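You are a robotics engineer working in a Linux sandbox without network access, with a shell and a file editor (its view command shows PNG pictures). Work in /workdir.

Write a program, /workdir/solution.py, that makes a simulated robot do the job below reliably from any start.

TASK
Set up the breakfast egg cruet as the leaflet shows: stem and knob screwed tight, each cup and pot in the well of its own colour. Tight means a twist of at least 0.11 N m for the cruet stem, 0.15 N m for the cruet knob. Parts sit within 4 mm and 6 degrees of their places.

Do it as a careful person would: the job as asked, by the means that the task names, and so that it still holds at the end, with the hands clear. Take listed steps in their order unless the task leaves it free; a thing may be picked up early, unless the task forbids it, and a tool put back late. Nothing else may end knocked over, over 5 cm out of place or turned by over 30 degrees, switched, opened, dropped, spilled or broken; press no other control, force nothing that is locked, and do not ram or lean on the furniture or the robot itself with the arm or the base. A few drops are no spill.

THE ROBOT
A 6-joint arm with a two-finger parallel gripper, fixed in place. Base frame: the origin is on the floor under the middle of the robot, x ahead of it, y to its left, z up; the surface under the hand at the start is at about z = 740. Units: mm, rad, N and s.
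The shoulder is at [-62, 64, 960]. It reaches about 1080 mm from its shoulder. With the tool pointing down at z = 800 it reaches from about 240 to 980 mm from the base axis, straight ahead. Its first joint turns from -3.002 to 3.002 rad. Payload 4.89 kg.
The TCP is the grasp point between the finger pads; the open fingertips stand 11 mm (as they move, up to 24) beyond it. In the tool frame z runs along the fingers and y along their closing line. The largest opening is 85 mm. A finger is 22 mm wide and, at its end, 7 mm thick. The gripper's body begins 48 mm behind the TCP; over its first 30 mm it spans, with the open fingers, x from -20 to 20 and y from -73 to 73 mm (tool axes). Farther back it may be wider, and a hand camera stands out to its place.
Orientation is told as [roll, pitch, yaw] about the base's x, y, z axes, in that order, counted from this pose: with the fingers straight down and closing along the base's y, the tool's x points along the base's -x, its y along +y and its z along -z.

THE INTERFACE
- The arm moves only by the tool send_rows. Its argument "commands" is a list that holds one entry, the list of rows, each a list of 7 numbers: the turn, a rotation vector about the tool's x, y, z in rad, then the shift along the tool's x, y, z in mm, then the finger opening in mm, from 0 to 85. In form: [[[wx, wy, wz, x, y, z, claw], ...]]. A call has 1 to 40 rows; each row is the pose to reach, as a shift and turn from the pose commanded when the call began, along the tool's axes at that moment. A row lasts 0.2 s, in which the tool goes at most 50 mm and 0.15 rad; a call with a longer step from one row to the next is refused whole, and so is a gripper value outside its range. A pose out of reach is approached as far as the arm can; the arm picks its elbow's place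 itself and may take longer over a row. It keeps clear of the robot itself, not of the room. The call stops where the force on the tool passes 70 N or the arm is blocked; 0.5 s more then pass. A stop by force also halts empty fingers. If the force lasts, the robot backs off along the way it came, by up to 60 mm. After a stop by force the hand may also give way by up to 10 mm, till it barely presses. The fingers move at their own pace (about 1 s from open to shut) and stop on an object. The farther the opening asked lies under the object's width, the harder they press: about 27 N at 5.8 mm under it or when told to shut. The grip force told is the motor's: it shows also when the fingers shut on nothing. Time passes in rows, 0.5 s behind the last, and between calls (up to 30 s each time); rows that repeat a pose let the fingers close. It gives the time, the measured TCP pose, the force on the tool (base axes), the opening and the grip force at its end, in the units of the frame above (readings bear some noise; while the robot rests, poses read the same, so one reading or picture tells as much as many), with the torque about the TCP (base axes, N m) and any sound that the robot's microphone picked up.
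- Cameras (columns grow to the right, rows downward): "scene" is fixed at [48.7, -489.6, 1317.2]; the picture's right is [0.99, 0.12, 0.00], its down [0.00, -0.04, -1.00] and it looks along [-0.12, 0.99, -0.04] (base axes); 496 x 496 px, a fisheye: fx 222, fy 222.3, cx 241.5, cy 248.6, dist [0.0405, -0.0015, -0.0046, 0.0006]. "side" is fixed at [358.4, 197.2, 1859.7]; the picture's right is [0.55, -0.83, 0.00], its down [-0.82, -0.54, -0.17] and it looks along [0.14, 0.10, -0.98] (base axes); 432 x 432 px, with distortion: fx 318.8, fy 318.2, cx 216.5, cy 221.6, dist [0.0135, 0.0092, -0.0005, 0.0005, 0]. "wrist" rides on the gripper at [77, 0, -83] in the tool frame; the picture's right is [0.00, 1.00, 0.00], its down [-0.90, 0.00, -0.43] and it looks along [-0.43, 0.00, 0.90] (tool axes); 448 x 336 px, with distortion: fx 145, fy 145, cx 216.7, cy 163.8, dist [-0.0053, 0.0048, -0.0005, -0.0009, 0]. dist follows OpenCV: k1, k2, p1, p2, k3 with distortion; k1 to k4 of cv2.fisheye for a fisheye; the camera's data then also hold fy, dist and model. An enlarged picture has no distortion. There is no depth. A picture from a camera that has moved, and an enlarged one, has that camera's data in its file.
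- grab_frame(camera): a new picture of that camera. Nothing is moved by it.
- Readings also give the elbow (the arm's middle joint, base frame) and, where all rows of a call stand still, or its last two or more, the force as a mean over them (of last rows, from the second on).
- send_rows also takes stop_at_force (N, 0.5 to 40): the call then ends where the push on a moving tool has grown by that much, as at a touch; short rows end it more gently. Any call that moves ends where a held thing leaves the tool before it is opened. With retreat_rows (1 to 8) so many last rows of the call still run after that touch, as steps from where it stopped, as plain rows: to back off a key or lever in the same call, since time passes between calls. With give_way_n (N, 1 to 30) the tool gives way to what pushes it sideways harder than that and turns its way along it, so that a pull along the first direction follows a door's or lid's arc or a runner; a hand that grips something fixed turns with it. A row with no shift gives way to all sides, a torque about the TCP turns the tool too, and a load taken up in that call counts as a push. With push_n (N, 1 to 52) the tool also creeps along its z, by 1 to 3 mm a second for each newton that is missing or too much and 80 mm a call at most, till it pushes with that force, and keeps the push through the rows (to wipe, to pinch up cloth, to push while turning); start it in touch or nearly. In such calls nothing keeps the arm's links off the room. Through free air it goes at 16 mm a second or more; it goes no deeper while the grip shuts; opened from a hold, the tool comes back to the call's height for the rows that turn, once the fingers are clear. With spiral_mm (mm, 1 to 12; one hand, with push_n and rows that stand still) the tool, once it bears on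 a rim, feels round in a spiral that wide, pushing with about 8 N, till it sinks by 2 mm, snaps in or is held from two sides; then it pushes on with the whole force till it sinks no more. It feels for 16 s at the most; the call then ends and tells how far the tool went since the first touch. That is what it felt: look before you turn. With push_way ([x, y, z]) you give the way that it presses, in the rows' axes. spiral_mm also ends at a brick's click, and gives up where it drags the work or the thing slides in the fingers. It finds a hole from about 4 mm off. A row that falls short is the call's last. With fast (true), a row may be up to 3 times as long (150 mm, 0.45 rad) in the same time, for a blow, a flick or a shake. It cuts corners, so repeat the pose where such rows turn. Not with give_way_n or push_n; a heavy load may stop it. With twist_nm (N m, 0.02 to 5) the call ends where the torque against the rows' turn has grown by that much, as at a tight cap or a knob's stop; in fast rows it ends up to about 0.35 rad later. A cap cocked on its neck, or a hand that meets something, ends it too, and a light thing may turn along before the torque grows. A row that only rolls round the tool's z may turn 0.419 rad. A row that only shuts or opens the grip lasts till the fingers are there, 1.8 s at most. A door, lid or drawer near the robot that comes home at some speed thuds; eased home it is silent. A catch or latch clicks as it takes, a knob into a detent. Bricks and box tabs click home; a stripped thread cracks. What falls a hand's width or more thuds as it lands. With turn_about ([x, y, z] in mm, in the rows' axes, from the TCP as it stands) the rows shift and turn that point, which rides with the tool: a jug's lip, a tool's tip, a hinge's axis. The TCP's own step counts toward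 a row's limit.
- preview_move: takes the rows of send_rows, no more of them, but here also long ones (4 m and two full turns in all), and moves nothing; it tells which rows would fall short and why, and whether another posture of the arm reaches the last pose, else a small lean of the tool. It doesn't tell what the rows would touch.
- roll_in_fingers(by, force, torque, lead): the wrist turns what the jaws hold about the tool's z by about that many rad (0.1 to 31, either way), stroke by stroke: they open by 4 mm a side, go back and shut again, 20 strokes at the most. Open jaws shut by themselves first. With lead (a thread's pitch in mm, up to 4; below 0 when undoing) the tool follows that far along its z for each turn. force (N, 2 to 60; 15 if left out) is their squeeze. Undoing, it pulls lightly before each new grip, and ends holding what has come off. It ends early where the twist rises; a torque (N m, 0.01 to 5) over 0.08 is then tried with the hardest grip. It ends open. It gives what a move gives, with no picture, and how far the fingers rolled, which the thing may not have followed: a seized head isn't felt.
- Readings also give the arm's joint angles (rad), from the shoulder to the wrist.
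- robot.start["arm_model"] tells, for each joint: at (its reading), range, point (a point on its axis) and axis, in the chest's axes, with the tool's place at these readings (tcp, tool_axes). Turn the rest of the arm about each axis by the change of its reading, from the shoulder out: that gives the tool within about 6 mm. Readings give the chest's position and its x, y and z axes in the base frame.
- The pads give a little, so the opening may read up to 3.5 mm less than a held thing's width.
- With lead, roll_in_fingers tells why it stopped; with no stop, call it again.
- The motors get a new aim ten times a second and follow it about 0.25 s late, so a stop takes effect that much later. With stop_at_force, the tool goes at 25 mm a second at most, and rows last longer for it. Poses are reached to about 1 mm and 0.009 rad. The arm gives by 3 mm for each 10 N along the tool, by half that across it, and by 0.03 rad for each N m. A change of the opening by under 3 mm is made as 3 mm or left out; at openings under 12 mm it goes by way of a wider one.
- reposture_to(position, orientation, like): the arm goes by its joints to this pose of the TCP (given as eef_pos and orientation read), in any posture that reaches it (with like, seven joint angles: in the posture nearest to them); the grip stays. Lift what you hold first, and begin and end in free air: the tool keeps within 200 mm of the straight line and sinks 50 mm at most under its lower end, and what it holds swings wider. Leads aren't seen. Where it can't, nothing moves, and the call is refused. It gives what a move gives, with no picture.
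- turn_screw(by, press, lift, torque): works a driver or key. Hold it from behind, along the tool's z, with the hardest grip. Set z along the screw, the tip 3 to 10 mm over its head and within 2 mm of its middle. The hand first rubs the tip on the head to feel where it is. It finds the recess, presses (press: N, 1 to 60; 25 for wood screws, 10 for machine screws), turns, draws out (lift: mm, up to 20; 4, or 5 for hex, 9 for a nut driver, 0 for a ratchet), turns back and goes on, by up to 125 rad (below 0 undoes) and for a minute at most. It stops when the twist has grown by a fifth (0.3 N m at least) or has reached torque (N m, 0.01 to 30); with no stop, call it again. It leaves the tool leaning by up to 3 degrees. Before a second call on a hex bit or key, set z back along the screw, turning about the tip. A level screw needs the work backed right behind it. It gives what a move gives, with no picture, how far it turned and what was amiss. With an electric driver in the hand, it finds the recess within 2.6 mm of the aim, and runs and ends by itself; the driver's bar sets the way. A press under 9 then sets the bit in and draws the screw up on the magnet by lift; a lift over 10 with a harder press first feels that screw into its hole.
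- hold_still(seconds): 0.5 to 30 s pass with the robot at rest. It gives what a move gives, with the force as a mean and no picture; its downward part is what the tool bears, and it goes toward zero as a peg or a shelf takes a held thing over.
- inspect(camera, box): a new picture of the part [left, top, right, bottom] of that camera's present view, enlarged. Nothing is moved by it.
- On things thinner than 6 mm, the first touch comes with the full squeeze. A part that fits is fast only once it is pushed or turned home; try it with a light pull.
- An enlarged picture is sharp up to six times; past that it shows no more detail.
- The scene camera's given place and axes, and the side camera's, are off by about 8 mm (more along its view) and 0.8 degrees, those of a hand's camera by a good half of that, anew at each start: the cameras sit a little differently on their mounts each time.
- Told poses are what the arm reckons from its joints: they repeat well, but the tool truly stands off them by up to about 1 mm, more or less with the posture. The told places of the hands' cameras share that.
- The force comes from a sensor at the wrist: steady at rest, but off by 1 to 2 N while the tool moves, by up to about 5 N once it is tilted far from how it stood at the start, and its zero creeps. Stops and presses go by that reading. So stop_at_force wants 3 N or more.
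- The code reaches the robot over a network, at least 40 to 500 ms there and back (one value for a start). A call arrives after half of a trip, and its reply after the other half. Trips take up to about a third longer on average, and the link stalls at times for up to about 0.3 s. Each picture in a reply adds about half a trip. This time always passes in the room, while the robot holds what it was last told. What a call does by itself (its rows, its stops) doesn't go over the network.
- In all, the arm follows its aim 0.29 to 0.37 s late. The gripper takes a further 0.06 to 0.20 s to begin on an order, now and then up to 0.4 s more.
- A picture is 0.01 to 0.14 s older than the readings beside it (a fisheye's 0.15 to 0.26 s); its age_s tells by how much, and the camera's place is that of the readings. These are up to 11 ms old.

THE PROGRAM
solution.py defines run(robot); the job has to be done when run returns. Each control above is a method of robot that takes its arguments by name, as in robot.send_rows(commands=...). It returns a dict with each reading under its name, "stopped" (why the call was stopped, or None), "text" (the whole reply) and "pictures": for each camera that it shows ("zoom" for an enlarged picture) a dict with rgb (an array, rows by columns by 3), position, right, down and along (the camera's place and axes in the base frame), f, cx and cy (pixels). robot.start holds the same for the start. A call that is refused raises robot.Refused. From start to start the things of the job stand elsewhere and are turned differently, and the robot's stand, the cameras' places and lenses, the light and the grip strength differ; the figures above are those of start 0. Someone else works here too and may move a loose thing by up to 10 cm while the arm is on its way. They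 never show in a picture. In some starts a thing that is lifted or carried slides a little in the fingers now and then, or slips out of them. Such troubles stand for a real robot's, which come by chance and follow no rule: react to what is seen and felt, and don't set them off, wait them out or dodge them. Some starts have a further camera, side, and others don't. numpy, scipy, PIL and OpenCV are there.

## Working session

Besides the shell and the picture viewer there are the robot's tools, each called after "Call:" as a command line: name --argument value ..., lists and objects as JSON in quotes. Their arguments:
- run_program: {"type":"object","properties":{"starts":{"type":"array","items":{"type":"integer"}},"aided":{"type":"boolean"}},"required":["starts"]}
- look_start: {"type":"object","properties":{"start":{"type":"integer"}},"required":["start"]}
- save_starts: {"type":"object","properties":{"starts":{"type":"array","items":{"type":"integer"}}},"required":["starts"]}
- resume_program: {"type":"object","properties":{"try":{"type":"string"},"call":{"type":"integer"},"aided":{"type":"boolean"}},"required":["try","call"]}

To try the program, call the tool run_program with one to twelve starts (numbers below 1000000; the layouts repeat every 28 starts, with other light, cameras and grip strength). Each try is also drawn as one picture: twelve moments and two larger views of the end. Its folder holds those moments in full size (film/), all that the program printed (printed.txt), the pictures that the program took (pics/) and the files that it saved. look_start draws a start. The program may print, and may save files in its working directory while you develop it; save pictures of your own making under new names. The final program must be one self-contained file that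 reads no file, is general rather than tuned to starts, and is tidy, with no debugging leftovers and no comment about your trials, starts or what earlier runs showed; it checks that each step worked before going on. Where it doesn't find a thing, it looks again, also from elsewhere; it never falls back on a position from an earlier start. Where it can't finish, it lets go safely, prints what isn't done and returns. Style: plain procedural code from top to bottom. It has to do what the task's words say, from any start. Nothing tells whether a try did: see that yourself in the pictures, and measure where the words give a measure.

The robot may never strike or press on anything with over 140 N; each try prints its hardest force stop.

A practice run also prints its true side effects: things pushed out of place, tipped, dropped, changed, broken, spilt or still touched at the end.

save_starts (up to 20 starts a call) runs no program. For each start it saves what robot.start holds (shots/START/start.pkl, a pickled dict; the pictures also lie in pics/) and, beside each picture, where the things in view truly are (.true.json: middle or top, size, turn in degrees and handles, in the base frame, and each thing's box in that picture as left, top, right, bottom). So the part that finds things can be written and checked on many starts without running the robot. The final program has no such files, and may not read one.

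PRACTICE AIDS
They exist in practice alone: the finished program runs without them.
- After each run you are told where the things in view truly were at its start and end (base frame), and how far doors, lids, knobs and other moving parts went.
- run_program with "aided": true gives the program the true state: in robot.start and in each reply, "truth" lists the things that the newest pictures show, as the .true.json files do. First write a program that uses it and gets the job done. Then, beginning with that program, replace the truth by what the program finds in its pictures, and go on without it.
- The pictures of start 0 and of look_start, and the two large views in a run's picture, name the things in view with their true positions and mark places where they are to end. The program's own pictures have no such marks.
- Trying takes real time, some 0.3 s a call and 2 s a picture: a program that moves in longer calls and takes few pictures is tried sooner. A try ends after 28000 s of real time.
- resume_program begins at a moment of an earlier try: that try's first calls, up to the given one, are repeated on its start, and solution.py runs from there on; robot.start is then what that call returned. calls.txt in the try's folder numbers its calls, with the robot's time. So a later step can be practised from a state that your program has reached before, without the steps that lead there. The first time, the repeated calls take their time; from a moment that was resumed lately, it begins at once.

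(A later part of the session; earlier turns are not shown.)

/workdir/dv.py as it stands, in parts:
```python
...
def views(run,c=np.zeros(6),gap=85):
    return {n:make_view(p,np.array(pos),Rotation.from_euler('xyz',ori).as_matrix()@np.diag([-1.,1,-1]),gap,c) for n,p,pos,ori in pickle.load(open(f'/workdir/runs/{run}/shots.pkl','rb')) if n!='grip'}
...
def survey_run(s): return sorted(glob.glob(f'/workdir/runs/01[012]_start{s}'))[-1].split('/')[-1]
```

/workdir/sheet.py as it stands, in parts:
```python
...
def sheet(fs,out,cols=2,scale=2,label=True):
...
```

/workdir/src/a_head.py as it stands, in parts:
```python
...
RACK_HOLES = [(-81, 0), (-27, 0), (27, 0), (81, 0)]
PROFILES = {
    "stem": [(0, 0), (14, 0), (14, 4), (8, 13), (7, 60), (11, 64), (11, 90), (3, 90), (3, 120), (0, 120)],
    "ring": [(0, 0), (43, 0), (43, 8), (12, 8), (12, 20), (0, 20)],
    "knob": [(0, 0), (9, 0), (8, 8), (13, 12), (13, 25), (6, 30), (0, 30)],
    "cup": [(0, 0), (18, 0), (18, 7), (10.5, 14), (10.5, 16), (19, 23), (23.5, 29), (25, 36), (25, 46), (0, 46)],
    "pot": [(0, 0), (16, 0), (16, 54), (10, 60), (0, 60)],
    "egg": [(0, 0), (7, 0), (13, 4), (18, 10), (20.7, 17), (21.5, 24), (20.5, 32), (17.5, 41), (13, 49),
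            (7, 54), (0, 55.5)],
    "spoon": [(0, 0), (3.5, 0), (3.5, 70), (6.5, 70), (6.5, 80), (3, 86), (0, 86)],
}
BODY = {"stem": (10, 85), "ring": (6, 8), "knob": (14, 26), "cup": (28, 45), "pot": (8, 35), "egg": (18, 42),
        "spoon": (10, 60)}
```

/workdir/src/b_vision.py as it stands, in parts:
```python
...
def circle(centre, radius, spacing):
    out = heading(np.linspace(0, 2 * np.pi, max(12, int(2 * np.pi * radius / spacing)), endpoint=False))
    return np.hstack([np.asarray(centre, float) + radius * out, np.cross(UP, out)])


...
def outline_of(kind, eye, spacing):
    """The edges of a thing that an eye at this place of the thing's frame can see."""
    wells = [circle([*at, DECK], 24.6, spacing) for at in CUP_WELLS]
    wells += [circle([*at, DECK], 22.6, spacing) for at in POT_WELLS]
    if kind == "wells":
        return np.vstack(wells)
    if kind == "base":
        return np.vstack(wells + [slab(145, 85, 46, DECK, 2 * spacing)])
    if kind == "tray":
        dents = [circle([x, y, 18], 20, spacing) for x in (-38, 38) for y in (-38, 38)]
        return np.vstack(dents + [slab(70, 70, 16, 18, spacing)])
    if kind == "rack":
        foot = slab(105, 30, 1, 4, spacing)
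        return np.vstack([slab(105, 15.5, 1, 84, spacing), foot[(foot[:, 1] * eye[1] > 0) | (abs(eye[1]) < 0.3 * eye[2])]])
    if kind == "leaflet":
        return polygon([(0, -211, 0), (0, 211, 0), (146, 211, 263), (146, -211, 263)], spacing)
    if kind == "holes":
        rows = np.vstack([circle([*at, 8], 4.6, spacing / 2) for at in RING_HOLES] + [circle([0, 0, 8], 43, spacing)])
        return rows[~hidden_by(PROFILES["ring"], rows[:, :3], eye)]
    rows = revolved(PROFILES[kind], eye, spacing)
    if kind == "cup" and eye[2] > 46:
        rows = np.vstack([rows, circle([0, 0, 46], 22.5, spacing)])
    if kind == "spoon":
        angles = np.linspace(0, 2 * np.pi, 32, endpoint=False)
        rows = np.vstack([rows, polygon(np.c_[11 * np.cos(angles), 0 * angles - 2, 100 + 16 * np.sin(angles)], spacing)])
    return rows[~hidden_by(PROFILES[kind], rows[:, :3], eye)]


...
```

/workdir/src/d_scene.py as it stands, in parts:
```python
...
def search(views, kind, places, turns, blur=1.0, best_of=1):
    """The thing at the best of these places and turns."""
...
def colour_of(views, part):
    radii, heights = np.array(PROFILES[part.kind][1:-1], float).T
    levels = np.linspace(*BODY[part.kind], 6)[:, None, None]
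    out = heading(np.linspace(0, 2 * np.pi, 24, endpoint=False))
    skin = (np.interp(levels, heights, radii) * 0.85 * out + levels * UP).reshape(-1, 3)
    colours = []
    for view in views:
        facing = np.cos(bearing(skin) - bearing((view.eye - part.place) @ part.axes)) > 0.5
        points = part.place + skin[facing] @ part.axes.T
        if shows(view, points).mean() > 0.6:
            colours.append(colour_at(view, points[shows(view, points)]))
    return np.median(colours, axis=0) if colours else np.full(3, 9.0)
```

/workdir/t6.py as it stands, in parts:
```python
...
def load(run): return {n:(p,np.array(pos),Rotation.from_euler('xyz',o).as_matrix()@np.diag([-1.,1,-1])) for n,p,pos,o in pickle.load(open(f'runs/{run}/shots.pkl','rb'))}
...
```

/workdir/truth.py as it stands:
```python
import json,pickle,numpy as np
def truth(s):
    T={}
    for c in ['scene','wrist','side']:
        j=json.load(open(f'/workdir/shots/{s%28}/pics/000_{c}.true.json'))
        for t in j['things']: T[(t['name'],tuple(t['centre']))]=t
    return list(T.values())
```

Call:
run_program --starts '[24,25,26,27]' --aided true

```text
start 24: the program ran to its end; ended at 44 s after 38 calls; force stops 0; side effects: none; picture: runs/012_start24/film.png
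truly, at the start (base frame, mm): cruet base middle [583.0, 280.0, 755.0], turned 42.0 degrees; spoon ring middle [1005.0, 345.0, 750.0], turned 96.0 degrees; red egg cup middle [693.0, 508.0, 763.0], turned 92.0 degrees; boiled egg middle [819.0, 332.0, 768.0], turned 174.0 degrees; egg spoon middle [470.0, 681.0, 812.0], turned -34.0 degrees; yellow egg cup middle [386.0, 424.0, 763.0], turned -81.0 degrees; boiled egg middle [1019.0, 107.0, 768.0], turned -126.0 degrees; egg spoon middle [515.0, 651.0, 812.0], turned -34.0 degrees; green egg cup middle [425.0, 791.0, 763.0], turned -179.0 degrees; boiled egg middle [737.0, 230.0, 768.0], turned -83.0 degrees; egg spoon middle [560.0, 620.0, 812.0], turned -34.0 degrees; blue egg cup middle [539.0, 443.0, 763.0], turned 131.0 degrees; boiled egg middle [746.0, 431.0, 768.0], turned -99.0 degrees; egg spoon middle [605.0, 590.0, 812.0], turned -34.0 degrees; salt pot middle [377.0, 692.0, 770.0], turned 46.0 degrees; pepper pot middle [461.0, 538.0, 770.0], turned 134.0 degrees
truly, at the end (base frame, mm): cruet base middle [583.0, 280.0, 755.0], turned 42.0 degrees; spoon ring middle [1005.0, 345.0, 750.0], turned 96.0 degrees; red egg cup middle [693.0, 508.0, 763.0], turned 92.0 degrees; boiled egg middle [819.0, 332.0, 768.0], turned 174.0 degrees; egg spoon middle [470.0, 681.0, 812.0], turned -34.0 degrees; yellow egg cup middle [386.0, 424.0, 763.0], turned -81.0 degrees; boiled egg middle [1019.0, 107.0, 768.0], turned -126.0 degrees; egg spoon middle [515.0, 651.0, 812.0], turned -34.0 degrees; green egg cup middle [425.0, 791.0, 763.0], turned -179.0 degrees; boiled egg middle [737.0, 230.0, 768.0], turned -83.0 degrees; egg spoon middle [560.0, 620.0, 812.0], turned -34.0 degrees; blue egg cup middle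 [539.0, 443.0, 763.0], turned 131.0 degrees; boiled egg middle [746.0, 431.0, 768.0], turned -99.0 degrees; egg spoon middle [605.0, 590.0, 812.0], turned -34.0 degrees; salt pot middle [377.0, 692.0, 770.0], turned 46.0 degrees; pepper pot middle [461.0, 538.0, 770.0], turned 134.0 degrees

start 25: the program ran to its end; ended at 42 s after 38 calls; force stops 0; side effects: none; picture: runs/012_start25/film.png
truly, at the start (base frame, mm): cruet base middle [524.0, 282.0, 755.0], turned -134.0 degrees; spoon ring middle [1002.0, -77.0, 750.0], turned -74.0 degrees; red egg cup middle [560.0, 653.0, 763.0], turned -72.0 degrees; boiled egg middle [849.0, 203.0, 768.0], turned 129.0 degrees; egg spoon middle [427.0, 641.0, 812.0], turned -45.0 degrees; yellow egg cup middle [285.0, 582.0, 763.0], turned 26.0 degrees; boiled egg middle [688.0, 196.0, 768.0], turned -68.0 degrees; egg spoon middle [465.0, 603.0, 812.0], turned -45.0 degrees; green egg cup middle [402.0, 492.0, 763.0], turned 43.0 degrees; boiled egg middle [582.0, 122.0, 768.0], turned -2.0 degrees; egg spoon middle [503.0, 564.0, 812.0], turned -45.0 degrees; blue egg cup middle [310.0, 302.0, 763.0], turned 36.0 degrees; boiled egg middle [966.0, 118.0, 768.0], turned 11.0 degrees; egg spoon middle [541.0, 526.0, 812.0], turned -45.0 degrees; salt pot middle [368.0, 367.0, 770.0], turned -37.0 degrees; pepper pot middle [254.0, 514.0, 770.0], turned -135.0 degrees
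truly, at the end (base frame, mm): cruet base middle [524.0, 282.0, 755.0], turned -134.0 degrees; spoon ring middle [1002.0, -77.0, 750.0], turned -74.0 degrees; red egg cup middle [560.0, 653.0, 763.0], turned -72.0 degrees; boiled egg middle [849.0, 203.0, 768.0], turned 129.0 degrees; egg spoon middle [427.0, 641.0, 812.0], turned -45.0 degrees; yellow egg cup middle [285.0, 582.0, 763.0], turned 26.0 degrees; boiled egg middle [688.0, 196.0, 768.0], turned -68.0 degrees; egg spoon middle [465.0, 603.0, 812.0], turned -45.0 degrees; green egg cup middle [402.0, 492.0, 763.0], turned 43.0 degrees; boiled egg middle [582.0, 122.0, 768.0], turned -2.0 degrees; egg spoon middle [503.0, 564.0, 812.0], turned -45.0 degrees; blue egg cup middle [310.0, 302.0, 763.0], turned 36.0 degrees; boiled egg middle [966.0, 118.0, 768.0], turned 11.0 degrees; egg spoon middle [541.0, 526.0, 812.0], turned -45.0 degrees; salt pot middle [368.0, 367.0, 770.0], turned -37.0 degrees; pepper pot middle [254.0, 514.0, 770.0], turned -135.0 degrees

start 26: the program ran to its end; ended at 39 s after 38 calls; force stops 0; side effects: none; picture: runs/012_start26/film.png
truly, at the start (base frame, mm): cruet base middle [466.0, 216.0, 755.0], turned -141.0 degrees; spoon ring middle [829.0, 271.0, 750.0], turned -147.0 degrees; red egg cup middle [175.0, 340.0, 763.0], turned -53.0 degrees; boiled egg middle [649.0, 339.0, 768.0], turned 10.0 degrees; egg spoon middle [263.0, 722.0, 812.0], turned -44.0 degrees; yellow egg cup middle [437.0, 776.0, 763.0], turned 2.0 degrees; boiled egg middle [732.0, -15.0, 768.0], turned -151.0 degrees; egg spoon middle [302.0, 685.0, 812.0], turned -44.0 degrees; green egg cup middle [444.0, 474.0, 763.0], turned -89.0 degrees; boiled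 egg middle [907.0, 31.0, 768.0], turned -179.0 degrees; egg spoon middle [340.0, 647.0, 812.0], turned -44.0 degrees; blue egg cup middle [219.0, 633.0, 763.0], turned -33.0 degrees; boiled egg middle [577.0, 67.0, 768.0], turned 60.0 degrees; egg spoon middle [379.0, 610.0, 812.0], turned -44.0 degrees; salt pot middle [356.0, 434.0, 770.0], turned 69.0 degrees; pepper pot middle [614.0, 492.0, 770.0], turned -15.0 degrees
truly, at the end (base frame, mm): cruet base middle [466.0, 216.0, 755.0], turned -141.0 degrees; spoon ring middle [829.0, 271.0, 750.0], turned -147.0 degrees; red egg cup middle [175.0, 340.0, 763.0], turned -53.0 degrees; boiled egg middle [649.0, 339.0, 768.0], turned 10.0 degrees; egg spoon middle [263.0, 722.0, 812.0], turned -44.0 degrees; yellow egg cup middle [437.0, 776.0, 763.0], turned 2.0 degrees; boiled egg middle [732.0, -15.0, 768.0], turned -151.0 degrees; egg spoon middle [302.0, 685.0, 812.0], turned -44.0 degrees; green egg cup middle [444.0, 474.0, 763.0], turned -89.0 degrees; boiled egg middle [907.0, 31.0, 768.0], turned -179.0 degrees; egg spoon middle [340.0, 647.0, 812.0], turned -44.0 degrees; blue egg cup middle [219.0, 633.0, 763.0], turned -33.0 degrees; boiled egg middle [577.0, 67.0, 768.0], turned 60.0 degrees; egg spoon middle [379.0, 610.0, 812.0], turned -44.0 degrees; salt pot middle [356.0, 434.0, 770.0], turned 69.0 degrees; pepper pot middle [614.0, 492.0, 770.0], turned -15.0 degrees

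start 27: the program ran to its end; ended at 39 s after 38 calls; force stops 0; side effects: none; picture: runs/012_start27/film.png
truly, at the start (base frame, mm): cruet base middle [512.0, 326.0, 755.0], turned -148.0 degrees; spoon ring middle [873.0, 365.0, 750.0], turned -49.0 degrees; red egg cup middle [345.0, 496.0, 763.0], turned -12.0 degrees; boiled egg middle [932.0, 144.0, 768.0], turned 60.0 degrees; egg spoon middle [446.0, 744.0, 812.0], turned -39.0 degrees; yellow egg cup middle [297.0, 714.0, 763.0], turned -168.0 degrees; boiled egg middle [980.0, 314.0, 768.0], turned -36.0 degrees; egg spoon middle [488.0, 709.0, 812.0], turned -39.0 degrees; green egg cup middle [439.0, 538.0, 763.0], turned 91.0 degrees; boiled egg middle [960.0, 417.0, 768.0], turned 0.0 degrees; egg spoon middle [530.0, 675.0, 812.0], turned -39.0 degrees; blue egg cup middle [310.0, 848.0, 763.0], turned 50.0 degrees; boiled egg middle [755.0, 22.0, 768.0], turned 157.0 degrees; egg spoon middle [571.0, 641.0, 812.0], turned -39.0 degrees; salt pot middle [214.0, 660.0, 770.0], turned -71.0 degrees; pepper pot middle [381.0, 645.0, 770.0], turned 26.0 degrees
truly, at the end (base frame, mm): cruet base middle [512.0, 326.0, 755.0], turned -148.0 degrees; spoon ring middle [873.0, 365.0, 750.0], turned -49.0 degrees; red egg cup middle [345.0, 496.0, 763.0], turned -12.0 degrees; boiled egg middle [932.0, 144.0, 768.0], turned 60.0 degrees; egg spoon middle [446.0, 744.0, 812.0], turned -39.0 degrees; yellow egg cup middle [297.0, 714.0, 763.0], turned -168.0 degrees; boiled egg middle [980.0, 314.0, 768.0], turned -36.0 degrees; egg spoon middle [488.0, 709.0, 812.0], turned -39.0 degrees; green egg cup middle [439.0, 538.0, 763.0], turned 91.0 degrees; boiled egg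 middle [960.0, 417.0, 768.0], turned 0.0 degrees; egg spoon middle [530.0, 675.0, 812.0], turned -39.0 degrees; blue egg cup middle [310.0, 848.0, 763.0], turned 50.0 degrees; boiled egg middle [755.0, 22.0, 768.0], turned 157.0 degrees; egg spoon middle [571.0, 641.0, 812.0], turned -39.0 degrees; salt pot middle [214.0, 660.0, 770.0], turned -71.0 degrees; pepper pot middle [381.0, 645.0, 770.0], turned 26.0 degrees
```

```bash
cd /workdir && python3 - <<'E'
import pickle,numpy as np
for s in (0,5,13,22):
    st=pickle.load(open(f'shots/{s}/start.pkl','rb'))
    am=st['arm_model']
    if s==0: print(list(st.keys())); print(am)
    print(s,st['eef_pos'],st['chest position'],st['joint angles'])
P=np.array([pickle.load(open(f'shots/{s}/start.pkl','rb'))['eef_pos'] for s in range(28)]); print(P.min(0),P.max(0))
print({str(pickle.load(open(f'shots/{s}/start.pkl','rb'))['chest position']) for s in range(28)})
E
cat runs/010_start2/printed.txt | head -20; cat runs/006_start0/printed.txt | head -40
```

```text
['stopped', 'text', 'time_s', 'eef_pos', 'orientation', 'wrist_force', 'ft_torque', 'finger_gap', 'gripper_force', 'joint angles', 'elbow', 'chest position', 'chest axes', 'pictures', 'arm_model']
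{'at': [1.08909, 0.0569, 0.0, 1.71967, 1.77622, 1.57097, 1.08943], 'range': [[-2.96706, 2.96706], [-1.65806, 1.95477], [0.0, 0.0], [0.03491, 2.86234], [-1.15192, 4.76475], [-2.96706, 2.96706], [-3.05433, 3.05433]], 'point': [[60.0, 0.0, 0.0], [-62.3, 63.9, 0.0], [-62.3, 63.9, 0.0], [65.0, 24.6, 424.3], [242.8, 364.7, 344.3], [130.2, 423.5, 344.3], [176.5, 512.1, 244.2]], 'axis': [[0.0, 0.0, 1.0], [-0.8862, 0.4633, 0.0], [0.0, 0.0, 0.0], [-0.8862, 0.4633, 0.0], [0.8862, -0.4633, 0.0], [-0.4633, -0.8862, 0.0002], [0.0, -0.0003, -1.0]], 'slides': [False, False, False, False, False, False, False], 'tcp': [176.5, 512.1, 102.2], 'tool_axes': [[-1.0, 0.0003, 0.0], [0.0003, 1.0, -0.0003], [0.0, -0.0003, -1.0]]}
0 [176.6, 512.0, 1062.2] [0.0, 0.0, 960.3] [1.089, 0.058, 0.0, 1.719, 1.777, 1.571, 1.089]
5 [400.4, -269.0, 1034.5] [0.1, -0.0, 960.0] [-0.983, -0.154, 0.0, 1.991, 1.838, 1.571, -0.983]
13 [529.4, 183.1, 987.2] [-0.0, 0.1, 959.9] [0.103, 0.061, 0.0, 1.916, 1.977, 1.571, 0.105]
22 [278.8, 360.3, 1030.4] [-0.2, 0.2, 959.9] [0.7, -0.185, 0.0, 2.028, 1.843, 1.571, 0.698]
[ 100.8 -269.   987.2] [ 642.3  518.  1088. ]
{'[0.1, 0.1, 959.9]', '[0.1, -0.0, 960.0]', '[0.0, 0.1, 960.0]', '[-0.0, -0.1, 959.9]', '[-0.0, -0.0, 960.0]', '[0.1, 0.1, 959.8]', '[-0.1, -0.2, 960.0]', '[0.1, -0.0, 959.9]', '[-0.2, 0.3, 960.0]', '[-0.1, 0.0, 960.0]', '[0.2, 0.1, 959.9]', '[0.0, 0.0, 960.0]', '[-0.0, 0.1, 959.9]', '[0.0, -0.1, 960.0]', '[-0.2, 0.2, 959.9]', '[0.1, -0.1, 960.2]', '[-0.1, -0.2, 960.2]', '[0.0, -0.0, 959.9]', '[0.1, -0.1, 960.1]', '[0.0, 0.0, 960.3]', '[0.2, -0.0, 960.0]', '[0.1, 0.0, 960.0]', '[0.1, -0.1, 960.0]'}
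1.6 [-0.4 -0.9 -0.5  0.   0. ] [0.974, -0.127, 0.0, 1.672, 1.545, 1.571, 0.974] None
4.3 [ 0.265  1.177  0.4   -0.     0.003] [0.951, -0.265, 0.0, 1.862, 1.845, 1.525, -0.194] None
7.6 [-0.568 -0.135 -1.9    0.005 -0.004] [0.564, 0.419, 0.0, 1.431, 1.845, 1.569, -0.148] None
11.1 [ 0.091  0.112  0.    -0.002 -0.002] [0.606, 0.353, 0.0, 1.522, 1.874, 1.573, -1.702] None
13.0 [-0.613  0.818  0.    -0.003 -0.002] [0.632, 0.503, 0.0, 1.696, 2.199, 1.573, -1.676] None
16.5 [ 0.048 -0.502 -0.3   -0.002  0.   ] [0.565, 0.585, 0.0, 1.56, 2.145, 1.567, -0.141] None
20.1 [0.508 0.194 0.4   0.004 0.   ] [0.485, 0.49, 0.0, 1.717, 2.211, 1.569, 1.37] None
22.0 [-0.162  0.129  0.4   -0.003 -0.002] [0.51, 0.342, 0.0, 1.534, 1.874, 1.569, 1.403] None
24.1 [ 0.2    0.    -0.4    0.003  0.003] [0.511, 0.3, 0.0, 1.206, 1.504, 1.576, 0.799] None
26.6 [ 0.163  0.451 -0.8   -0.002 -0.003] [-0.173, -0.309, 0.0, 1.854, 1.682, 1.52, -0.325] None
29.3 [-0.181  0.043  0.2   -0.001 -0.003] [-0.087, 0.358, 0.0, 1.187, 1.737, 1.531, -0.194] None
32.0 [-0.817 -0.022 -0.4    0.003  0.002] [0.351, 0.375, 0.0, 1.168, 1.742, 1.541, -0.159] None
34.8 [ 0.617  0.594 -0.2    0.001  0.004] [0.778, 0.421, 0.0, 1.101, 1.724, 1.543, -0.127] None
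37.5 [-0.122  0.575  0.3   -0.005 -0.004] [1.201, 0.487, 0.0, 1.0, 1.681, 1.553, -0.101] None
40.1 [ 0.8   -0.672 -0.7    0.001  0.005] [1.07, -0.201, 0.0, 1.78, 1.73, 1.539, -0.187] None
41.8 [-1.32093e+02  8.88450e+01  5.00000e-01  3.43000e-01 -6.50000e-02] [0.829, -0.29, 0.0, 1.852, 1.744, 1.529, -0.22] None
move (7.2s real) t 3.8 [611.1, 61.0, 960.1] [0.002, 0.004, -0.298] F [0.4, -0.1, 0.0] T [-0.04, 0.05, 0.0] gap 45.2 0.2 stop None []
    err [ 0.1 -1.   0.1] [0.0031 0.0032 0.002 ]
move (2.7s real) t 5.3 [610.5, 62.2, 828.0] [0.0, 0.0, -0.298] F [0.2, -0.2, 0.5] T [-0.01, 0.02, 0.0] gap 45.2 0.1 stop None []
    err [-0.5  0.2  0. ] [0.    0.    0.002]
shot stem_open 2.8s 2.39 times; it has an f, cx and cy of its own (333, 448, 3) 346.2
move (6.3s real) t 7.2 [610.5, 62.1, 828.3] [0.0, -0.002, -0.298] F [-0.2, -0.4, 1.0] T [0.03, -0.02, 0.0] gap 22.0 26.6 stop None []
    err [-0.5  0.1  0.3] [-0.0006 -0.0019  0.002 ]
   >> wrist_force: [-0.2, -0.4, 1.0] | mean force: [0.14, -0.24, 0.58] | ft_torque: [0.03, -0.02, 0.0]
move (4.7s real) t 8.4 [610.4, 61.9, 900.1] [0.0, 0.0, -0.298] F [-0.1, -0.2, -0.3] T [0.02, 0.0, -0.02] gap 22.0 27.1 stop None []
    err [-0.6 -0.1  0.1] [0.    0.    0.002]
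shot stem_held 1.4s 2.57 times; it has an f, cx and cy of its own (333, 448, 3) 373.0
move (10.9s real) t 10.9 [449.7, 326.8, 900.2] [0.0, 0.0, -0.298] F [0.3, -0.3, -0.8] T [0.03, 0.04, -0.01] gap 22.0 27.5 stop None []
    err [-0.3 -0.2  0.2] [0.    0.    0.002]
move (5.9s real) t 12.1 [449.8, 326.9, 863.3] [0.0, -0.002, -0.298] F [-0.1, 0.1, 0.1] T [-0.03, -0.02, 0.0] gap 22.0 27.0 stop None []
    err [-0.2 -0.1  0.3] [-0.0006 -0.0019  0.002 ]
shot stem_above 1.3s 6.92 times; it has an f, cx and cy of its own (333, 448, 3) 1003.1
move (7.5s real) t 14.4 [449.6, 327.1, 850.2] [0.0, -0.002, -0.298] F [-0.2, -0.3, 1.0] T [0.05, -0.01, 0.01] gap 22.0 26.9 stop stopped in row 6: the force on the tool changed by as much as was asked; the commanded pose now lies on the row's line, as far along as the tool got []
    err [-0.4  0.1  5.2] [-0.0006 -0.0019  0.002 ]
   >> wrist_force: [-0.2, -0.3, 1.0] | ft_torque: [0.05, -0.01, 0.01] | stopped in row 6: the force on the tool changed by as much as was asked; the commanded pose now lies on the row's line, as far along as the tool got
shot stem_touch 1.1s 6.51 times; it has an f, cx and cy of its own (333, 448, 3) 944.2
move (47.7s real) t 27.5 [441.2, 330.0, 848.7] [-0.007, -0.002, -0.307] F [-4.6, -9.7, 10.0] T [0.02, 0.06, -0.03] gap 22.0 26.6 stop None []
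    err [-8.4  2.9 -1.5] [-0.0073  0.0002 -0.007 ]
   >> wrist_force: [-4.6, -9.7, 10.0] | mean force: [0.5, -1.15, 7.79] | ft_torque: [0.02, 0.06, -0.03] | the tool went since the first touch: [-8.4, 3.2, -1.6]
shot stem_spiral 2.0s 6.64 times; it has an f, cx and cy of its own (333, 448, 3) 963.0
roll t 91.6 [442.1, 330.8, 847.6] [0.002, -0.002, -2.227] F [0.2, 0.0, 0.1] T [-0.03, 0.06, -0.01] gap 32.8 0.0 stop None []
   >> wrist_force: [0.2, 0.0, 0.1] | mean force: [0.32, 0.07, 0.19] | ft_torque: [-0.03, 0.06, -0.01] | strokes: 7
real 218.6626946926117
shot stem_roll 1.9s 6.39 times; it has an f, cx and cy of its own (333, 448, 3) 926.1
   truth [{'name': 'cruet base', 'centre': [442.0, 331.0, 755.0], 'size': [290.0, 170.0, 30.0], 'yaw': -54.0, 'tilt': 0, 'foot_top_z': [740.0, 770.0]}, {'name': 'spoon ring', 'centre': [890.0, 212.0, 750.0], 'size': [86.0, 86.0, 20.0], 'yaw': 164.0, 'tilt': 0, 'foot_top_z': [740.0, 760.0]}]
roll t 138.1 [441.3, 330.9, 847.6] [0.006, -0.009, 0.482] F [0.5, 0.1, 0.6] T [-0.03, 0.07, -0.01] gap 33.6 0.1 stop the twist at the wrist rose to the torque asked for []
   >> wrist_force: [0.5, 0.1, 0.6] | mean force: [0.22, -0.08, 0.52] | ft_torque: [-0.03, 0.07, -0.01] | strokes: 5 | stopped: the twist at the wrist rose to the torque asked for
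real 168.9607560634613
shot stem_roll 1.5s 6.51 times; it has an f, cx and cy of its own (333, 448, 3) 944.2
   truth [{'name': 'cruet base', 'centre': [441.0, 331.0, 755.0], 'size': [290.0, 170.0, 30.0], 'yaw': -54.0, 'tilt': 0, 'foot_top_z': [740.0, 770.0]}, {'name': 'spoon ring', 'centre': [890.0, 212.0, 750.0], 'size': [86.0, 86.0, 20.0], 'yaw': 164.0, 'tilt': 0, 'foot_top_z': [740.0, 760.0]}]
```

```bash
cd /workdir && cat > dev_preview.py <<'E'
import sys; sys.path.insert(0,'/workdir')
import numpy as np
from scipy.spatial.transform import Rotation
FLIP=np.diag([-1.,1,-1]); UP=np.array([0,0,1.]); S=np.array([60,0,960.])
def unit(v): return v/np.linalg.norm(v)
def turn(v): return Rotation.from_rotvec(v).as_matrix()
def heading(a): return np.array([np.cos(a),np.sin(a),0])
def tool_axes(yaw,lean): return turn(yaw*UP)@turn([0,-lean,0])@FLIP
def fk(j1,j2,z):
    # vertical tool with this shoulder angle and TCP height
    el=np.array([425*np.sin(j2),425*np.cos(j2)]); dz=z+242-960-el[1]
    x=el[0]+np.sqrt(392**2-dz**2)
    p=S+(x+100)*heading(j1)+134*heading(j1+np.pi/2); p[2]=z
    return p
def run(robot):
    r=robot.start; p=np.array(r['eef_pos']); A=Rotation.from_euler('xyz',r['orientation']).as_matrix()@FLIP
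    f=open('log.txt','w')
    def row(q,yaw): return [*map(float,Rotation.from_matrix(A.T@tool_axes(yaw,0)).as_rotvec()),*map(float,A.T@(q-p)),85]
    for z in (1100,900,800):
      for j1 in np.arange(-1.4,1.7,.25):
        j2s=[a for a in np.arange(.3,-.7,-.05) if abs(z+242-960-425*np.cos(a))<385]
        mid=[row(fk(1.089+(j1-1.089)*k/4,.3,1100),(j1)*k/4) for k in range(1,5)]
        rows=mid+[row(fk(j1,a,z),j1) for a in j2s]
        try:
            t=robot.preview_move(commands=[rows])['text']
        except Exception as e: t=str(e)
        import re
        m=re.search(r'row (\d+)',t)
        k=int(m.group(1))-5 if m else None
        print(z,round(j1,2),None if k is None else (round(j2s[k],2),np.round(fk(j1,j2s[k],z)).tolist()),t[:150].replace('\n',' '),file=f)
E
cp dev_preview.py solution.py
```

```text
(no output)
```

Call:
run_program --starts '[0]' --aided true

```text
start 0: the program ran to its end; ended at 6 s after 39 calls; force stops 0; side effects: none; picture: runs/013_start0/film.png
truly, at the start (base frame, mm): cruet base middle [450.0, 327.0, 755.0], turned -53.0 degrees; spoon ring middle [890.0, 212.0, 750.0], turned 164.0 degrees; red egg cup middle [243.0, 508.0, 763.0], turned 47.0 degrees; boiled egg middle [734.0, -16.0, 768.0], turned 37.0 degrees; egg spoon middle [373.0, 724.0, 812.0], turned -68.0 degrees; yellow egg cup middle [288.0, 794.0, 763.0], turned 148.0 degrees; boiled egg middle [671.0, 343.0, 768.0], turned -127.0 degrees; egg spoon middle [393.0, 674.0, 812.0], turned -68.0 degrees; green egg cup middle [294.0, 597.0, 763.0], turned 51.0 degrees; boiled egg middle [574.0, 124.0, 768.0], turned -102.0 degrees; egg spoon middle [413.0, 624.0, 812.0], turned -68.0 degrees; blue egg cup middle [614.0, 424.0,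 763.0], turned -117.0 degrees; boiled egg middle [852.0, 46.0, 768.0], turned 40.0 degrees; egg spoon middle [434.0, 574.0, 812.0], turned -68.0 degrees; salt pot middle [156.0, 474.0, 770.0], turned 99.0 degrees; pepper pot middle [527.0, 780.0, 770.0], turned -124.0 degrees
truly, at the end (base frame, mm): cruet base middle [450.0, 327.0, 755.0], turned -53.0 degrees; spoon ring middle [890.0, 212.0, 750.0], turned 164.0 degrees; red egg cup middle [243.0, 508.0, 763.0], turned 47.0 degrees; boiled egg middle [734.0, -16.0, 768.0], turned 37.0 degrees; egg spoon middle [373.0, 724.0, 812.0], turned -68.0 degrees; yellow egg cup middle [288.0, 794.0, 763.0], turned 148.0 degrees; boiled egg middle [671.0, 343.0, 768.0], turned -127.0 degrees; egg spoon middle [393.0, 674.0, 812.0], turned -68.0 degrees; green egg cup middle [294.0, 597.0, 763.0], turned 51.0 degrees; boiled egg middle [574.0, 124.0, 768.0], turned -102.0 degrees; egg spoon middle [413.0, 624.0, 812.0], turned -68.0 degrees; blue egg cup middle [614.0, 424.0, 763.0], turned -117.0 degrees; boiled egg middle [852.0, 46.0, 768.0], turned 40.0 degrees; egg spoon middle [434.0, 574.0, 812.0], turned -68.0 degrees; salt pot middle [156.0, 474.0, 770.0], turned 99.0 degrees; pepper pot middle [527.0, 780.0, 770.0], turned -124.0 degrees
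```

```bash
cd /workdir && cut -c1-190 runs/013_start0/log.txt
```

```text
1100 -1.4 None every row is in reach
1100 -1.15 None every row is in reach
1100 -0.9 None every row is in reach
1100 -0.65 None every row is in reach
1100 -0.4 None every row is in reach
1100 -0.15 None every row is in reach
1100 0.1 None every row is in reach
1100 0.35 None every row is in reach
1100 0.6 (np.float64(-0.4), [254.0, 295.0, 1100.0]) would fall short: row 19, 20, 21, 22, 23, 24 (row 19: the arm would meet the robot's body; short by 7.0 mm and 0.0 rad; no clear posture r
1100 0.85 (np.float64(-0.3), [201.0, 363.0, 1100.0]) would fall short: row 17, 18, 19, 20, 21, 22, 23, 24 (row 17: the arm would meet the robot's body; short by 5.0 mm and 0.0 rad; no clear 
1100 1.1 (np.float64(-0.3), [106.0, 387.0, 1100.0]) would fall short: row 17, 18, 19, 20, 21, 22, 23, 24 (row 17: the arm would meet the robot's body; short by 10.0 mm and 0.0 rad; another p
1100 1.35 (np.float64(-0.25), [14.0, 406.0, 1100.0]) would fall short: row 16, 17, 18, 19, 20, 21, 22, 23, 24 (row 16: the arm would meet the robot's body; short by 8.0 mm and 0.0 rad; anoth
1100 1.6 (np.float64(-0.2), [-86.0, 402.0, 1100.0]) would fall short: row 15, 16, 17, 18, 19, 20, 21, 22, 23, 24 (row 15: the arm would meet the robot's body; short by 17.0 mm and 0.0 rad; a
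900 -1.4 None every row is in reach
900 -1.15 None every row is in reach
900 -0.9 None every row is in reach
900 -0.65 None every row is in reach
900 -0.4 None every row is in reach
900 -0.15 None every row is in reach
900 0.1 None every row is in reach
900 0.35 None every row is in reach
900 0.6 (np.float64(-0.4), [204.0, 261.0, 900.0]) would fall short: row 19, 20, 21, 22, 23, 24 (row 19: the arm would meet the robot's body; short by 4.0 mm and 0.0 rad; no clear posture rea
900 0.85 (np.float64(-0.35), [145.0, 299.0, 900.0]) would fall short: row 18, 19, 20, 21, 22, 23, 24 (row 18: the arm would meet the robot's body; short by 17.0 mm and 0.0 rad; no clear post
900 1.1 (np.float64(-0.3), [75.0, 325.0, 900.0]) would fall short: row 17, 18, 19, 20, 21, 22, 23, 24 (row 17: the arm would meet the robot's body; short by 5.0 mm and 0.0 rad; no clear post
900 1.35 (np.float64(-0.25), [-2.0, 334.0, 900.0]) would fall short: row 16, 17, 18, 19, 20, 21, 22, 23, 24 (row 16: the arm would meet the robot's body; short by 6.0 mm and 0.0 rad; no clea
900 1.6 (np.float64(-0.2), [-84.0, 326.0, 900.0]) would fall short: row 15, 16, 17, 18, 19, 20, 21, 22, 23, 24 (row 15: the arm would meet the robot's body; short by 16.0 mm and 0.0 rad; no 
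800 -1.4 (np.float64(-0.2), [229.0, -194.0, 800.0]) would fall short: row 15, 16, 17, 18, 19, 20, 21, 22, 23, 24 (row 15: the arm would meet the robot's body; short by 7.0 mm and 0.0 rad; no
800 -1.15 (np.float64(-0.2), [272.0, -146.0, 800.0]) would fall short: row 15, 16, 17, 18, 19, 20, 21, 22, 23, 24 (row 15: the arm would meet the robot's body; short by 7.0 mm and 0.0 rad; n
800 -0.9 (np.float64(-0.2), [302.0, -89.0, 800.0]) would fall short: row 15, 16, 17, 18, 19, 20, 21, 22, 23, 24 (row 15: the arm would meet the robot's body; short by 7.0 mm and 0.0 rad; no 
800 -0.65 (np.float64(-0.2), [316.0, -26.0, 800.0]) would fall short: row 15, 16, 17, 18, 19, 20, 21, 22, 23, 24 (row 15: the arm would meet the robot's body; short by 7.0 mm and 0.0 rad; no
800 -0.4 (np.float64(-0.2), [315.0, 38.0, 800.0]) would fall short: row 15, 16, 17, 18, 19, 20, 21, 22, 23, 24 (row 15: the arm would meet the robot's body; short by 7.0 mm and 0.0 rad; no c
800 -0.15 (np.float64(-0.2), [297.0, 100.0, 800.0]) would fall short: row 15, 16, 17, 18, 19, 20, 21, 22, 23, 24 (row 15: the arm would meet the robot's body; short by 7.0 mm and 0.0 rad; no
800 0.1 (np.float64(-0.2), [265.0, 155.0, 800.0]) would fall short: row 15, 16, 17, 18, 19, 20, 21, 22, 23, 24 (row 15: the arm would meet the robot's body; short by 7.0 mm and 0.0 rad; no c
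800 0.35 (np.float64(-0.2), [221.0, 201.0, 800.0]) would fall short: row 15, 16, 17, 18, 19, 20, 21, 22, 23, 24 (row 15: the arm would meet the robot's body; short by 7.0 mm and 0.0 rad; no 
800 0.6 (np.float64(-0.2), [166.0, 235.0, 800.0]) would fall short: row 15, 16, 17, 18, 19, 20, 21, 22, 23, 24 (row 15: the arm would meet the robot's body; short by 7.0 mm and 0.0 rad; no c
800 0.85 (np.float64(-0.2), [104.0, 254.0, 800.0]) would fall short: row 15, 16, 17, 18, 19, 20, 21, 22, 23, 24 (row 15: the arm would meet the robot's body; short by 7.0 mm and 0.0 rad; no 
800 1.1 (np.float64(-0.2), [40.0, 257.0, 800.0]) would fall short: row 15, 16, 17, 18, 19, 20, 21, 22, 23, 24 (row 15: the arm would meet the robot's body; short by 7.0 mm and 0.0 rad; no cl
800 1.35 (np.float64(-0.2), [-23.0, 244.0, 800.0]) would fall short: row 15, 16, 17, 18, 19, 20, 21, 22, 23, 24 (row 15: the arm would meet the robot's body; short by 7.0 mm and 0.0 rad; no 
800 1.6 (np.float64(-0.2), [-80.0, 216.0, 800.0]) would fall short: row 15, 16, 17, 18, 19, 20, 21, 22, 23, 24 (row 15: the arm would meet the robot's body; short by 13.0 mm and 0.0 rad; no 
```

```bash
cd /workdir && python3 - <<'E'
import re
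s=open('src/a_head.py').read()
i=s.index('PROFILES = {')
s=s[:i]+'''PROFILES = {
    "stem": [(0, 0), (14, 0), (14, 4.5), (8, 13.5), (6.8, 60), (11, 64), (11, 90), (3, 90), (3, 120), (0, 120)],
    "ring": [(0, 0), (43, 0), (43, 7.5), (12, 7.5), (12, 19.5), (0, 19.5)],
    "knob": [(0, 0), (9, 0), (8, 8), (13, 12.5), (13, 25), (6.5, 30), (0, 30)],
    "cup": [(0, 0), (17, 0), (17, 7), (10.5, 14), (10.5, 16), (19, 23), (23.5, 29), (25, 36), (25, 46.5), (0, 46.5)],
    "pot": [(0, 0), (16, 0), (16, 54), (8, 60), (0, 60)],
    "egg": [(0, 0), (7, 0), (13, 4), (18, 10), (20.7, 17), (21.5, 24), (20.5, 32), (17.5, 41), (13, 49),
            (7, 54), (0, 55.5)],
    "spoon": [(0, 0), (3.5, 0), (3.5, 70), (6.5, 70), (6.5, 80.5), (3, 86), (0, 86)],
}
# Where a part shows its own colour: between two heights, at a share of its radius.
SKINS = {"stem": (10, 85, 0.5), "ring": (6, 7, 0.8), "knob": (14, 26, 0.7), "cup": (36, 45, 0.5),
         "pot": (5, 30, 0.9), "egg": (18, 42, 0.7)}
'''
open('src/a_head.py','w').write(s)
s=open('src/b_vision.py').read()
s=s.replace('circle([0, 0, 46], 22.5, spacing)','circle([0, 0, 46.5], 22.5, spacing)').replace('0 * angles - 2, 100 + 16','0 * angles - 1, 100 + 16')
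open('src/b_vision.py','w').write(s)
s=open('src/d_scene.py').read()
s=s.replace('''    levels = np.linspace(*BODY[part.kind], 6)[:, None, None]
''','''    low, high, share = SKINS[part.kind]
    levels = np.linspace(low, high, 6)[:, None, None]
''').replace('* 0.85 * out','* share * out')
open('src/d_scene.py','w').write(s)
from dv import *
ims=[]
for k in (0,7,15,21):
    V=views(survey_run(k)); ims+= [V['cal0'].rgb[...,::-1],V['cal3'].rgb[...,::-1]]
sheet(ims,'v/a.png',4,0.8)
E
(python3 t4.py 12 13 14 15 16 17 18 19 > v/t4a.txt &  python3 t4.py 20 21 22 23 24 25 26 27 > v/t4b.txt; wait); cat v/t4a.txt v/t4b.txt
```

```text
12 first [2.48 0.43] 0.92 2.7s | [0.42 0.81 2.87] [ 0.22 -0.14  0.21] res 0.18 [0.59 0.18] 0.4 0.95 3.4s
0.94 14.9s 0.80 26.4s [ 0.16 -0.79] 0.94 32.9s
13 first [-0.74 -1.81] 0.89 3.0s | [0.03 3.64 0.28] [0.19 0.05 0.13] res 0.17 [ 0.58 -1.01] -0.4 0.89 3.7s
0.88 16.3s 0.66 27.0s [ 0.39 -1.09] 0.95 33.2s
14 first [2.05 1.31] 0.89 2.3s | [ 1.02 -0.58  0.34] [ 0.16 -0.13 -0.14] res 0.21 [ 0.03 -0.52] 0.4 0.92 2.9s
0.89 12.7s 0.68 23.3s [-0.23 -1.21] 0.93 29.1s
15 first [ 0.8  -1.94] 0.94 2.0s | [ 0.37 -2.35 -1.1 ] [-0.   -0.05  0.31] res 0.16 [0.8  0.06] -0.1 0.93 2.7s
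0.91 14.2s 0.74 24.0s [0.73 0.51] 0.95 29.8s
16 first [ 2.97 -2.44] 0.84 2.6s | [-0.99 -5.33  3.42] [-0.28  0.27 -0.18] res 0.16 [ 0.35 -0.43] 0.1 0.96 3.3s
0.92 15.7s 0.85 26.7s [-0.13 -0.23] 0.94 33.3s
17 first [ 3.86 -2.46] 0.96 2.3s | [ 1.64  1.3  -6.88] [-0.23 -0.09 -0.5 ] res 0.18 [ 0.16 -0.88] 0.1 0.93 2.9s
0.97 14.2s 0.79 23.6s [ 0.4  -2.12] 0.96 29.8s
18 first [ 2.84 -6.34] 0.89 2.7s | [ 1.57  1.52 -2.05] [-0.24  0.5  -0.14] res 0.21 [1.11 0.39] -0.4 0.91 3.4s
0.93 14.2s 0.79 24.5s [0.23 0.76] 0.95 30.7s
19 first [ 0.01 -7.71] 0.79 2.6s | [0.17 3.7  6.93] [ 0.18  0.44 -0.3 ] res 0.24 [ 1.64 -0.05] -0.2 0.89 3.2s
0.94 14.9s 0.73 25.9s [0.52 0.  ] 0.97 32.2s
20 first [-2.6  5.9] 0.92 2.5s | [-6.25 -0.46  2.47] [ 0.23 -0.2   0.33] res 0.15 [-0.42 -0.2 ] 0.1 0.92 3.5s
0.91 15.4s 0.76 26.1s [-0.85 -0.78] 0.97 32.3s
21 first [ 3.73 -5.94] 0.86 2.3s | [-0.65 -4.93 -5.14] [-0.41  0.42 -0.03] res 0.19 [-0.33 -0.96] 0.1 0.92 2.9s
0.95 14.8s 0.64 25.1s [ 362.51 -220.18] 0.97 31.5s
22 first [ 7.16 -5.69] 0.65 2.9s | [-0.78  0.01  5.58] [0.14 0.35 0.45] res 0.14 [ 1.16 -1.29] -0.2 0.93 3.5s
0.92 14.3s 0.76 24.7s [ 1.2  -1.15] 0.98 30.8s
23 first [1.15 1.54] 0.9 2.6s | [-1.82 -0.53 -1.77] [ 0.15  0.15 -0.04] res 0.16 [-0.42 -0.48] -0.1 0.91 3.3s
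0.95 16.6s 0.77 27.7s [-0.41 -1.14] 0.96 34.0s
24 first [-2.87 -5.22] 0.88 2.4s | [-3.39  2.87  5.11] [ 0.04  0.76 -0.19] res 0.17 [ 0.03 -0.66] -0.1 0.92 3.2s
0.85 15.1s 0.73 25.8s [-0.84 -0.73] 0.96 32.0s
25 first [ 0.53 -5.15] 0.88 2.9s | [ 2.15 -2.18  1.64] [-0.25  0.5  -0.51] res 0.16 [-0.77  0.11] 0.2 0.93 3.7s
0.72 15.6s 0.60 26.8s [-1.94 -2.43] 0.57 33.6s
26 first [ 0.46 -0.88] 0.79 2.9s | [-2.07 -2.99  2.06] [-0.13  0.39  0.17] res 0.18 [-0.27  0.31] 0.1 0.9 3.6s
0.91 15.8s 0.69 25.4s [-1.86 -1.2 ] 0.86 31.5s
27 first [4.23 1.03] 0.94 2.3s | [ 0.34 -0.61 -8.62] [ 0.09 -0.4  -0.04] res 0.14 [-0.2   0.31] 0.3 0.94 3.1s
0.85 15.4s 0.77 26.2s [ 0.   -0.12] 0.96 32.3s
```

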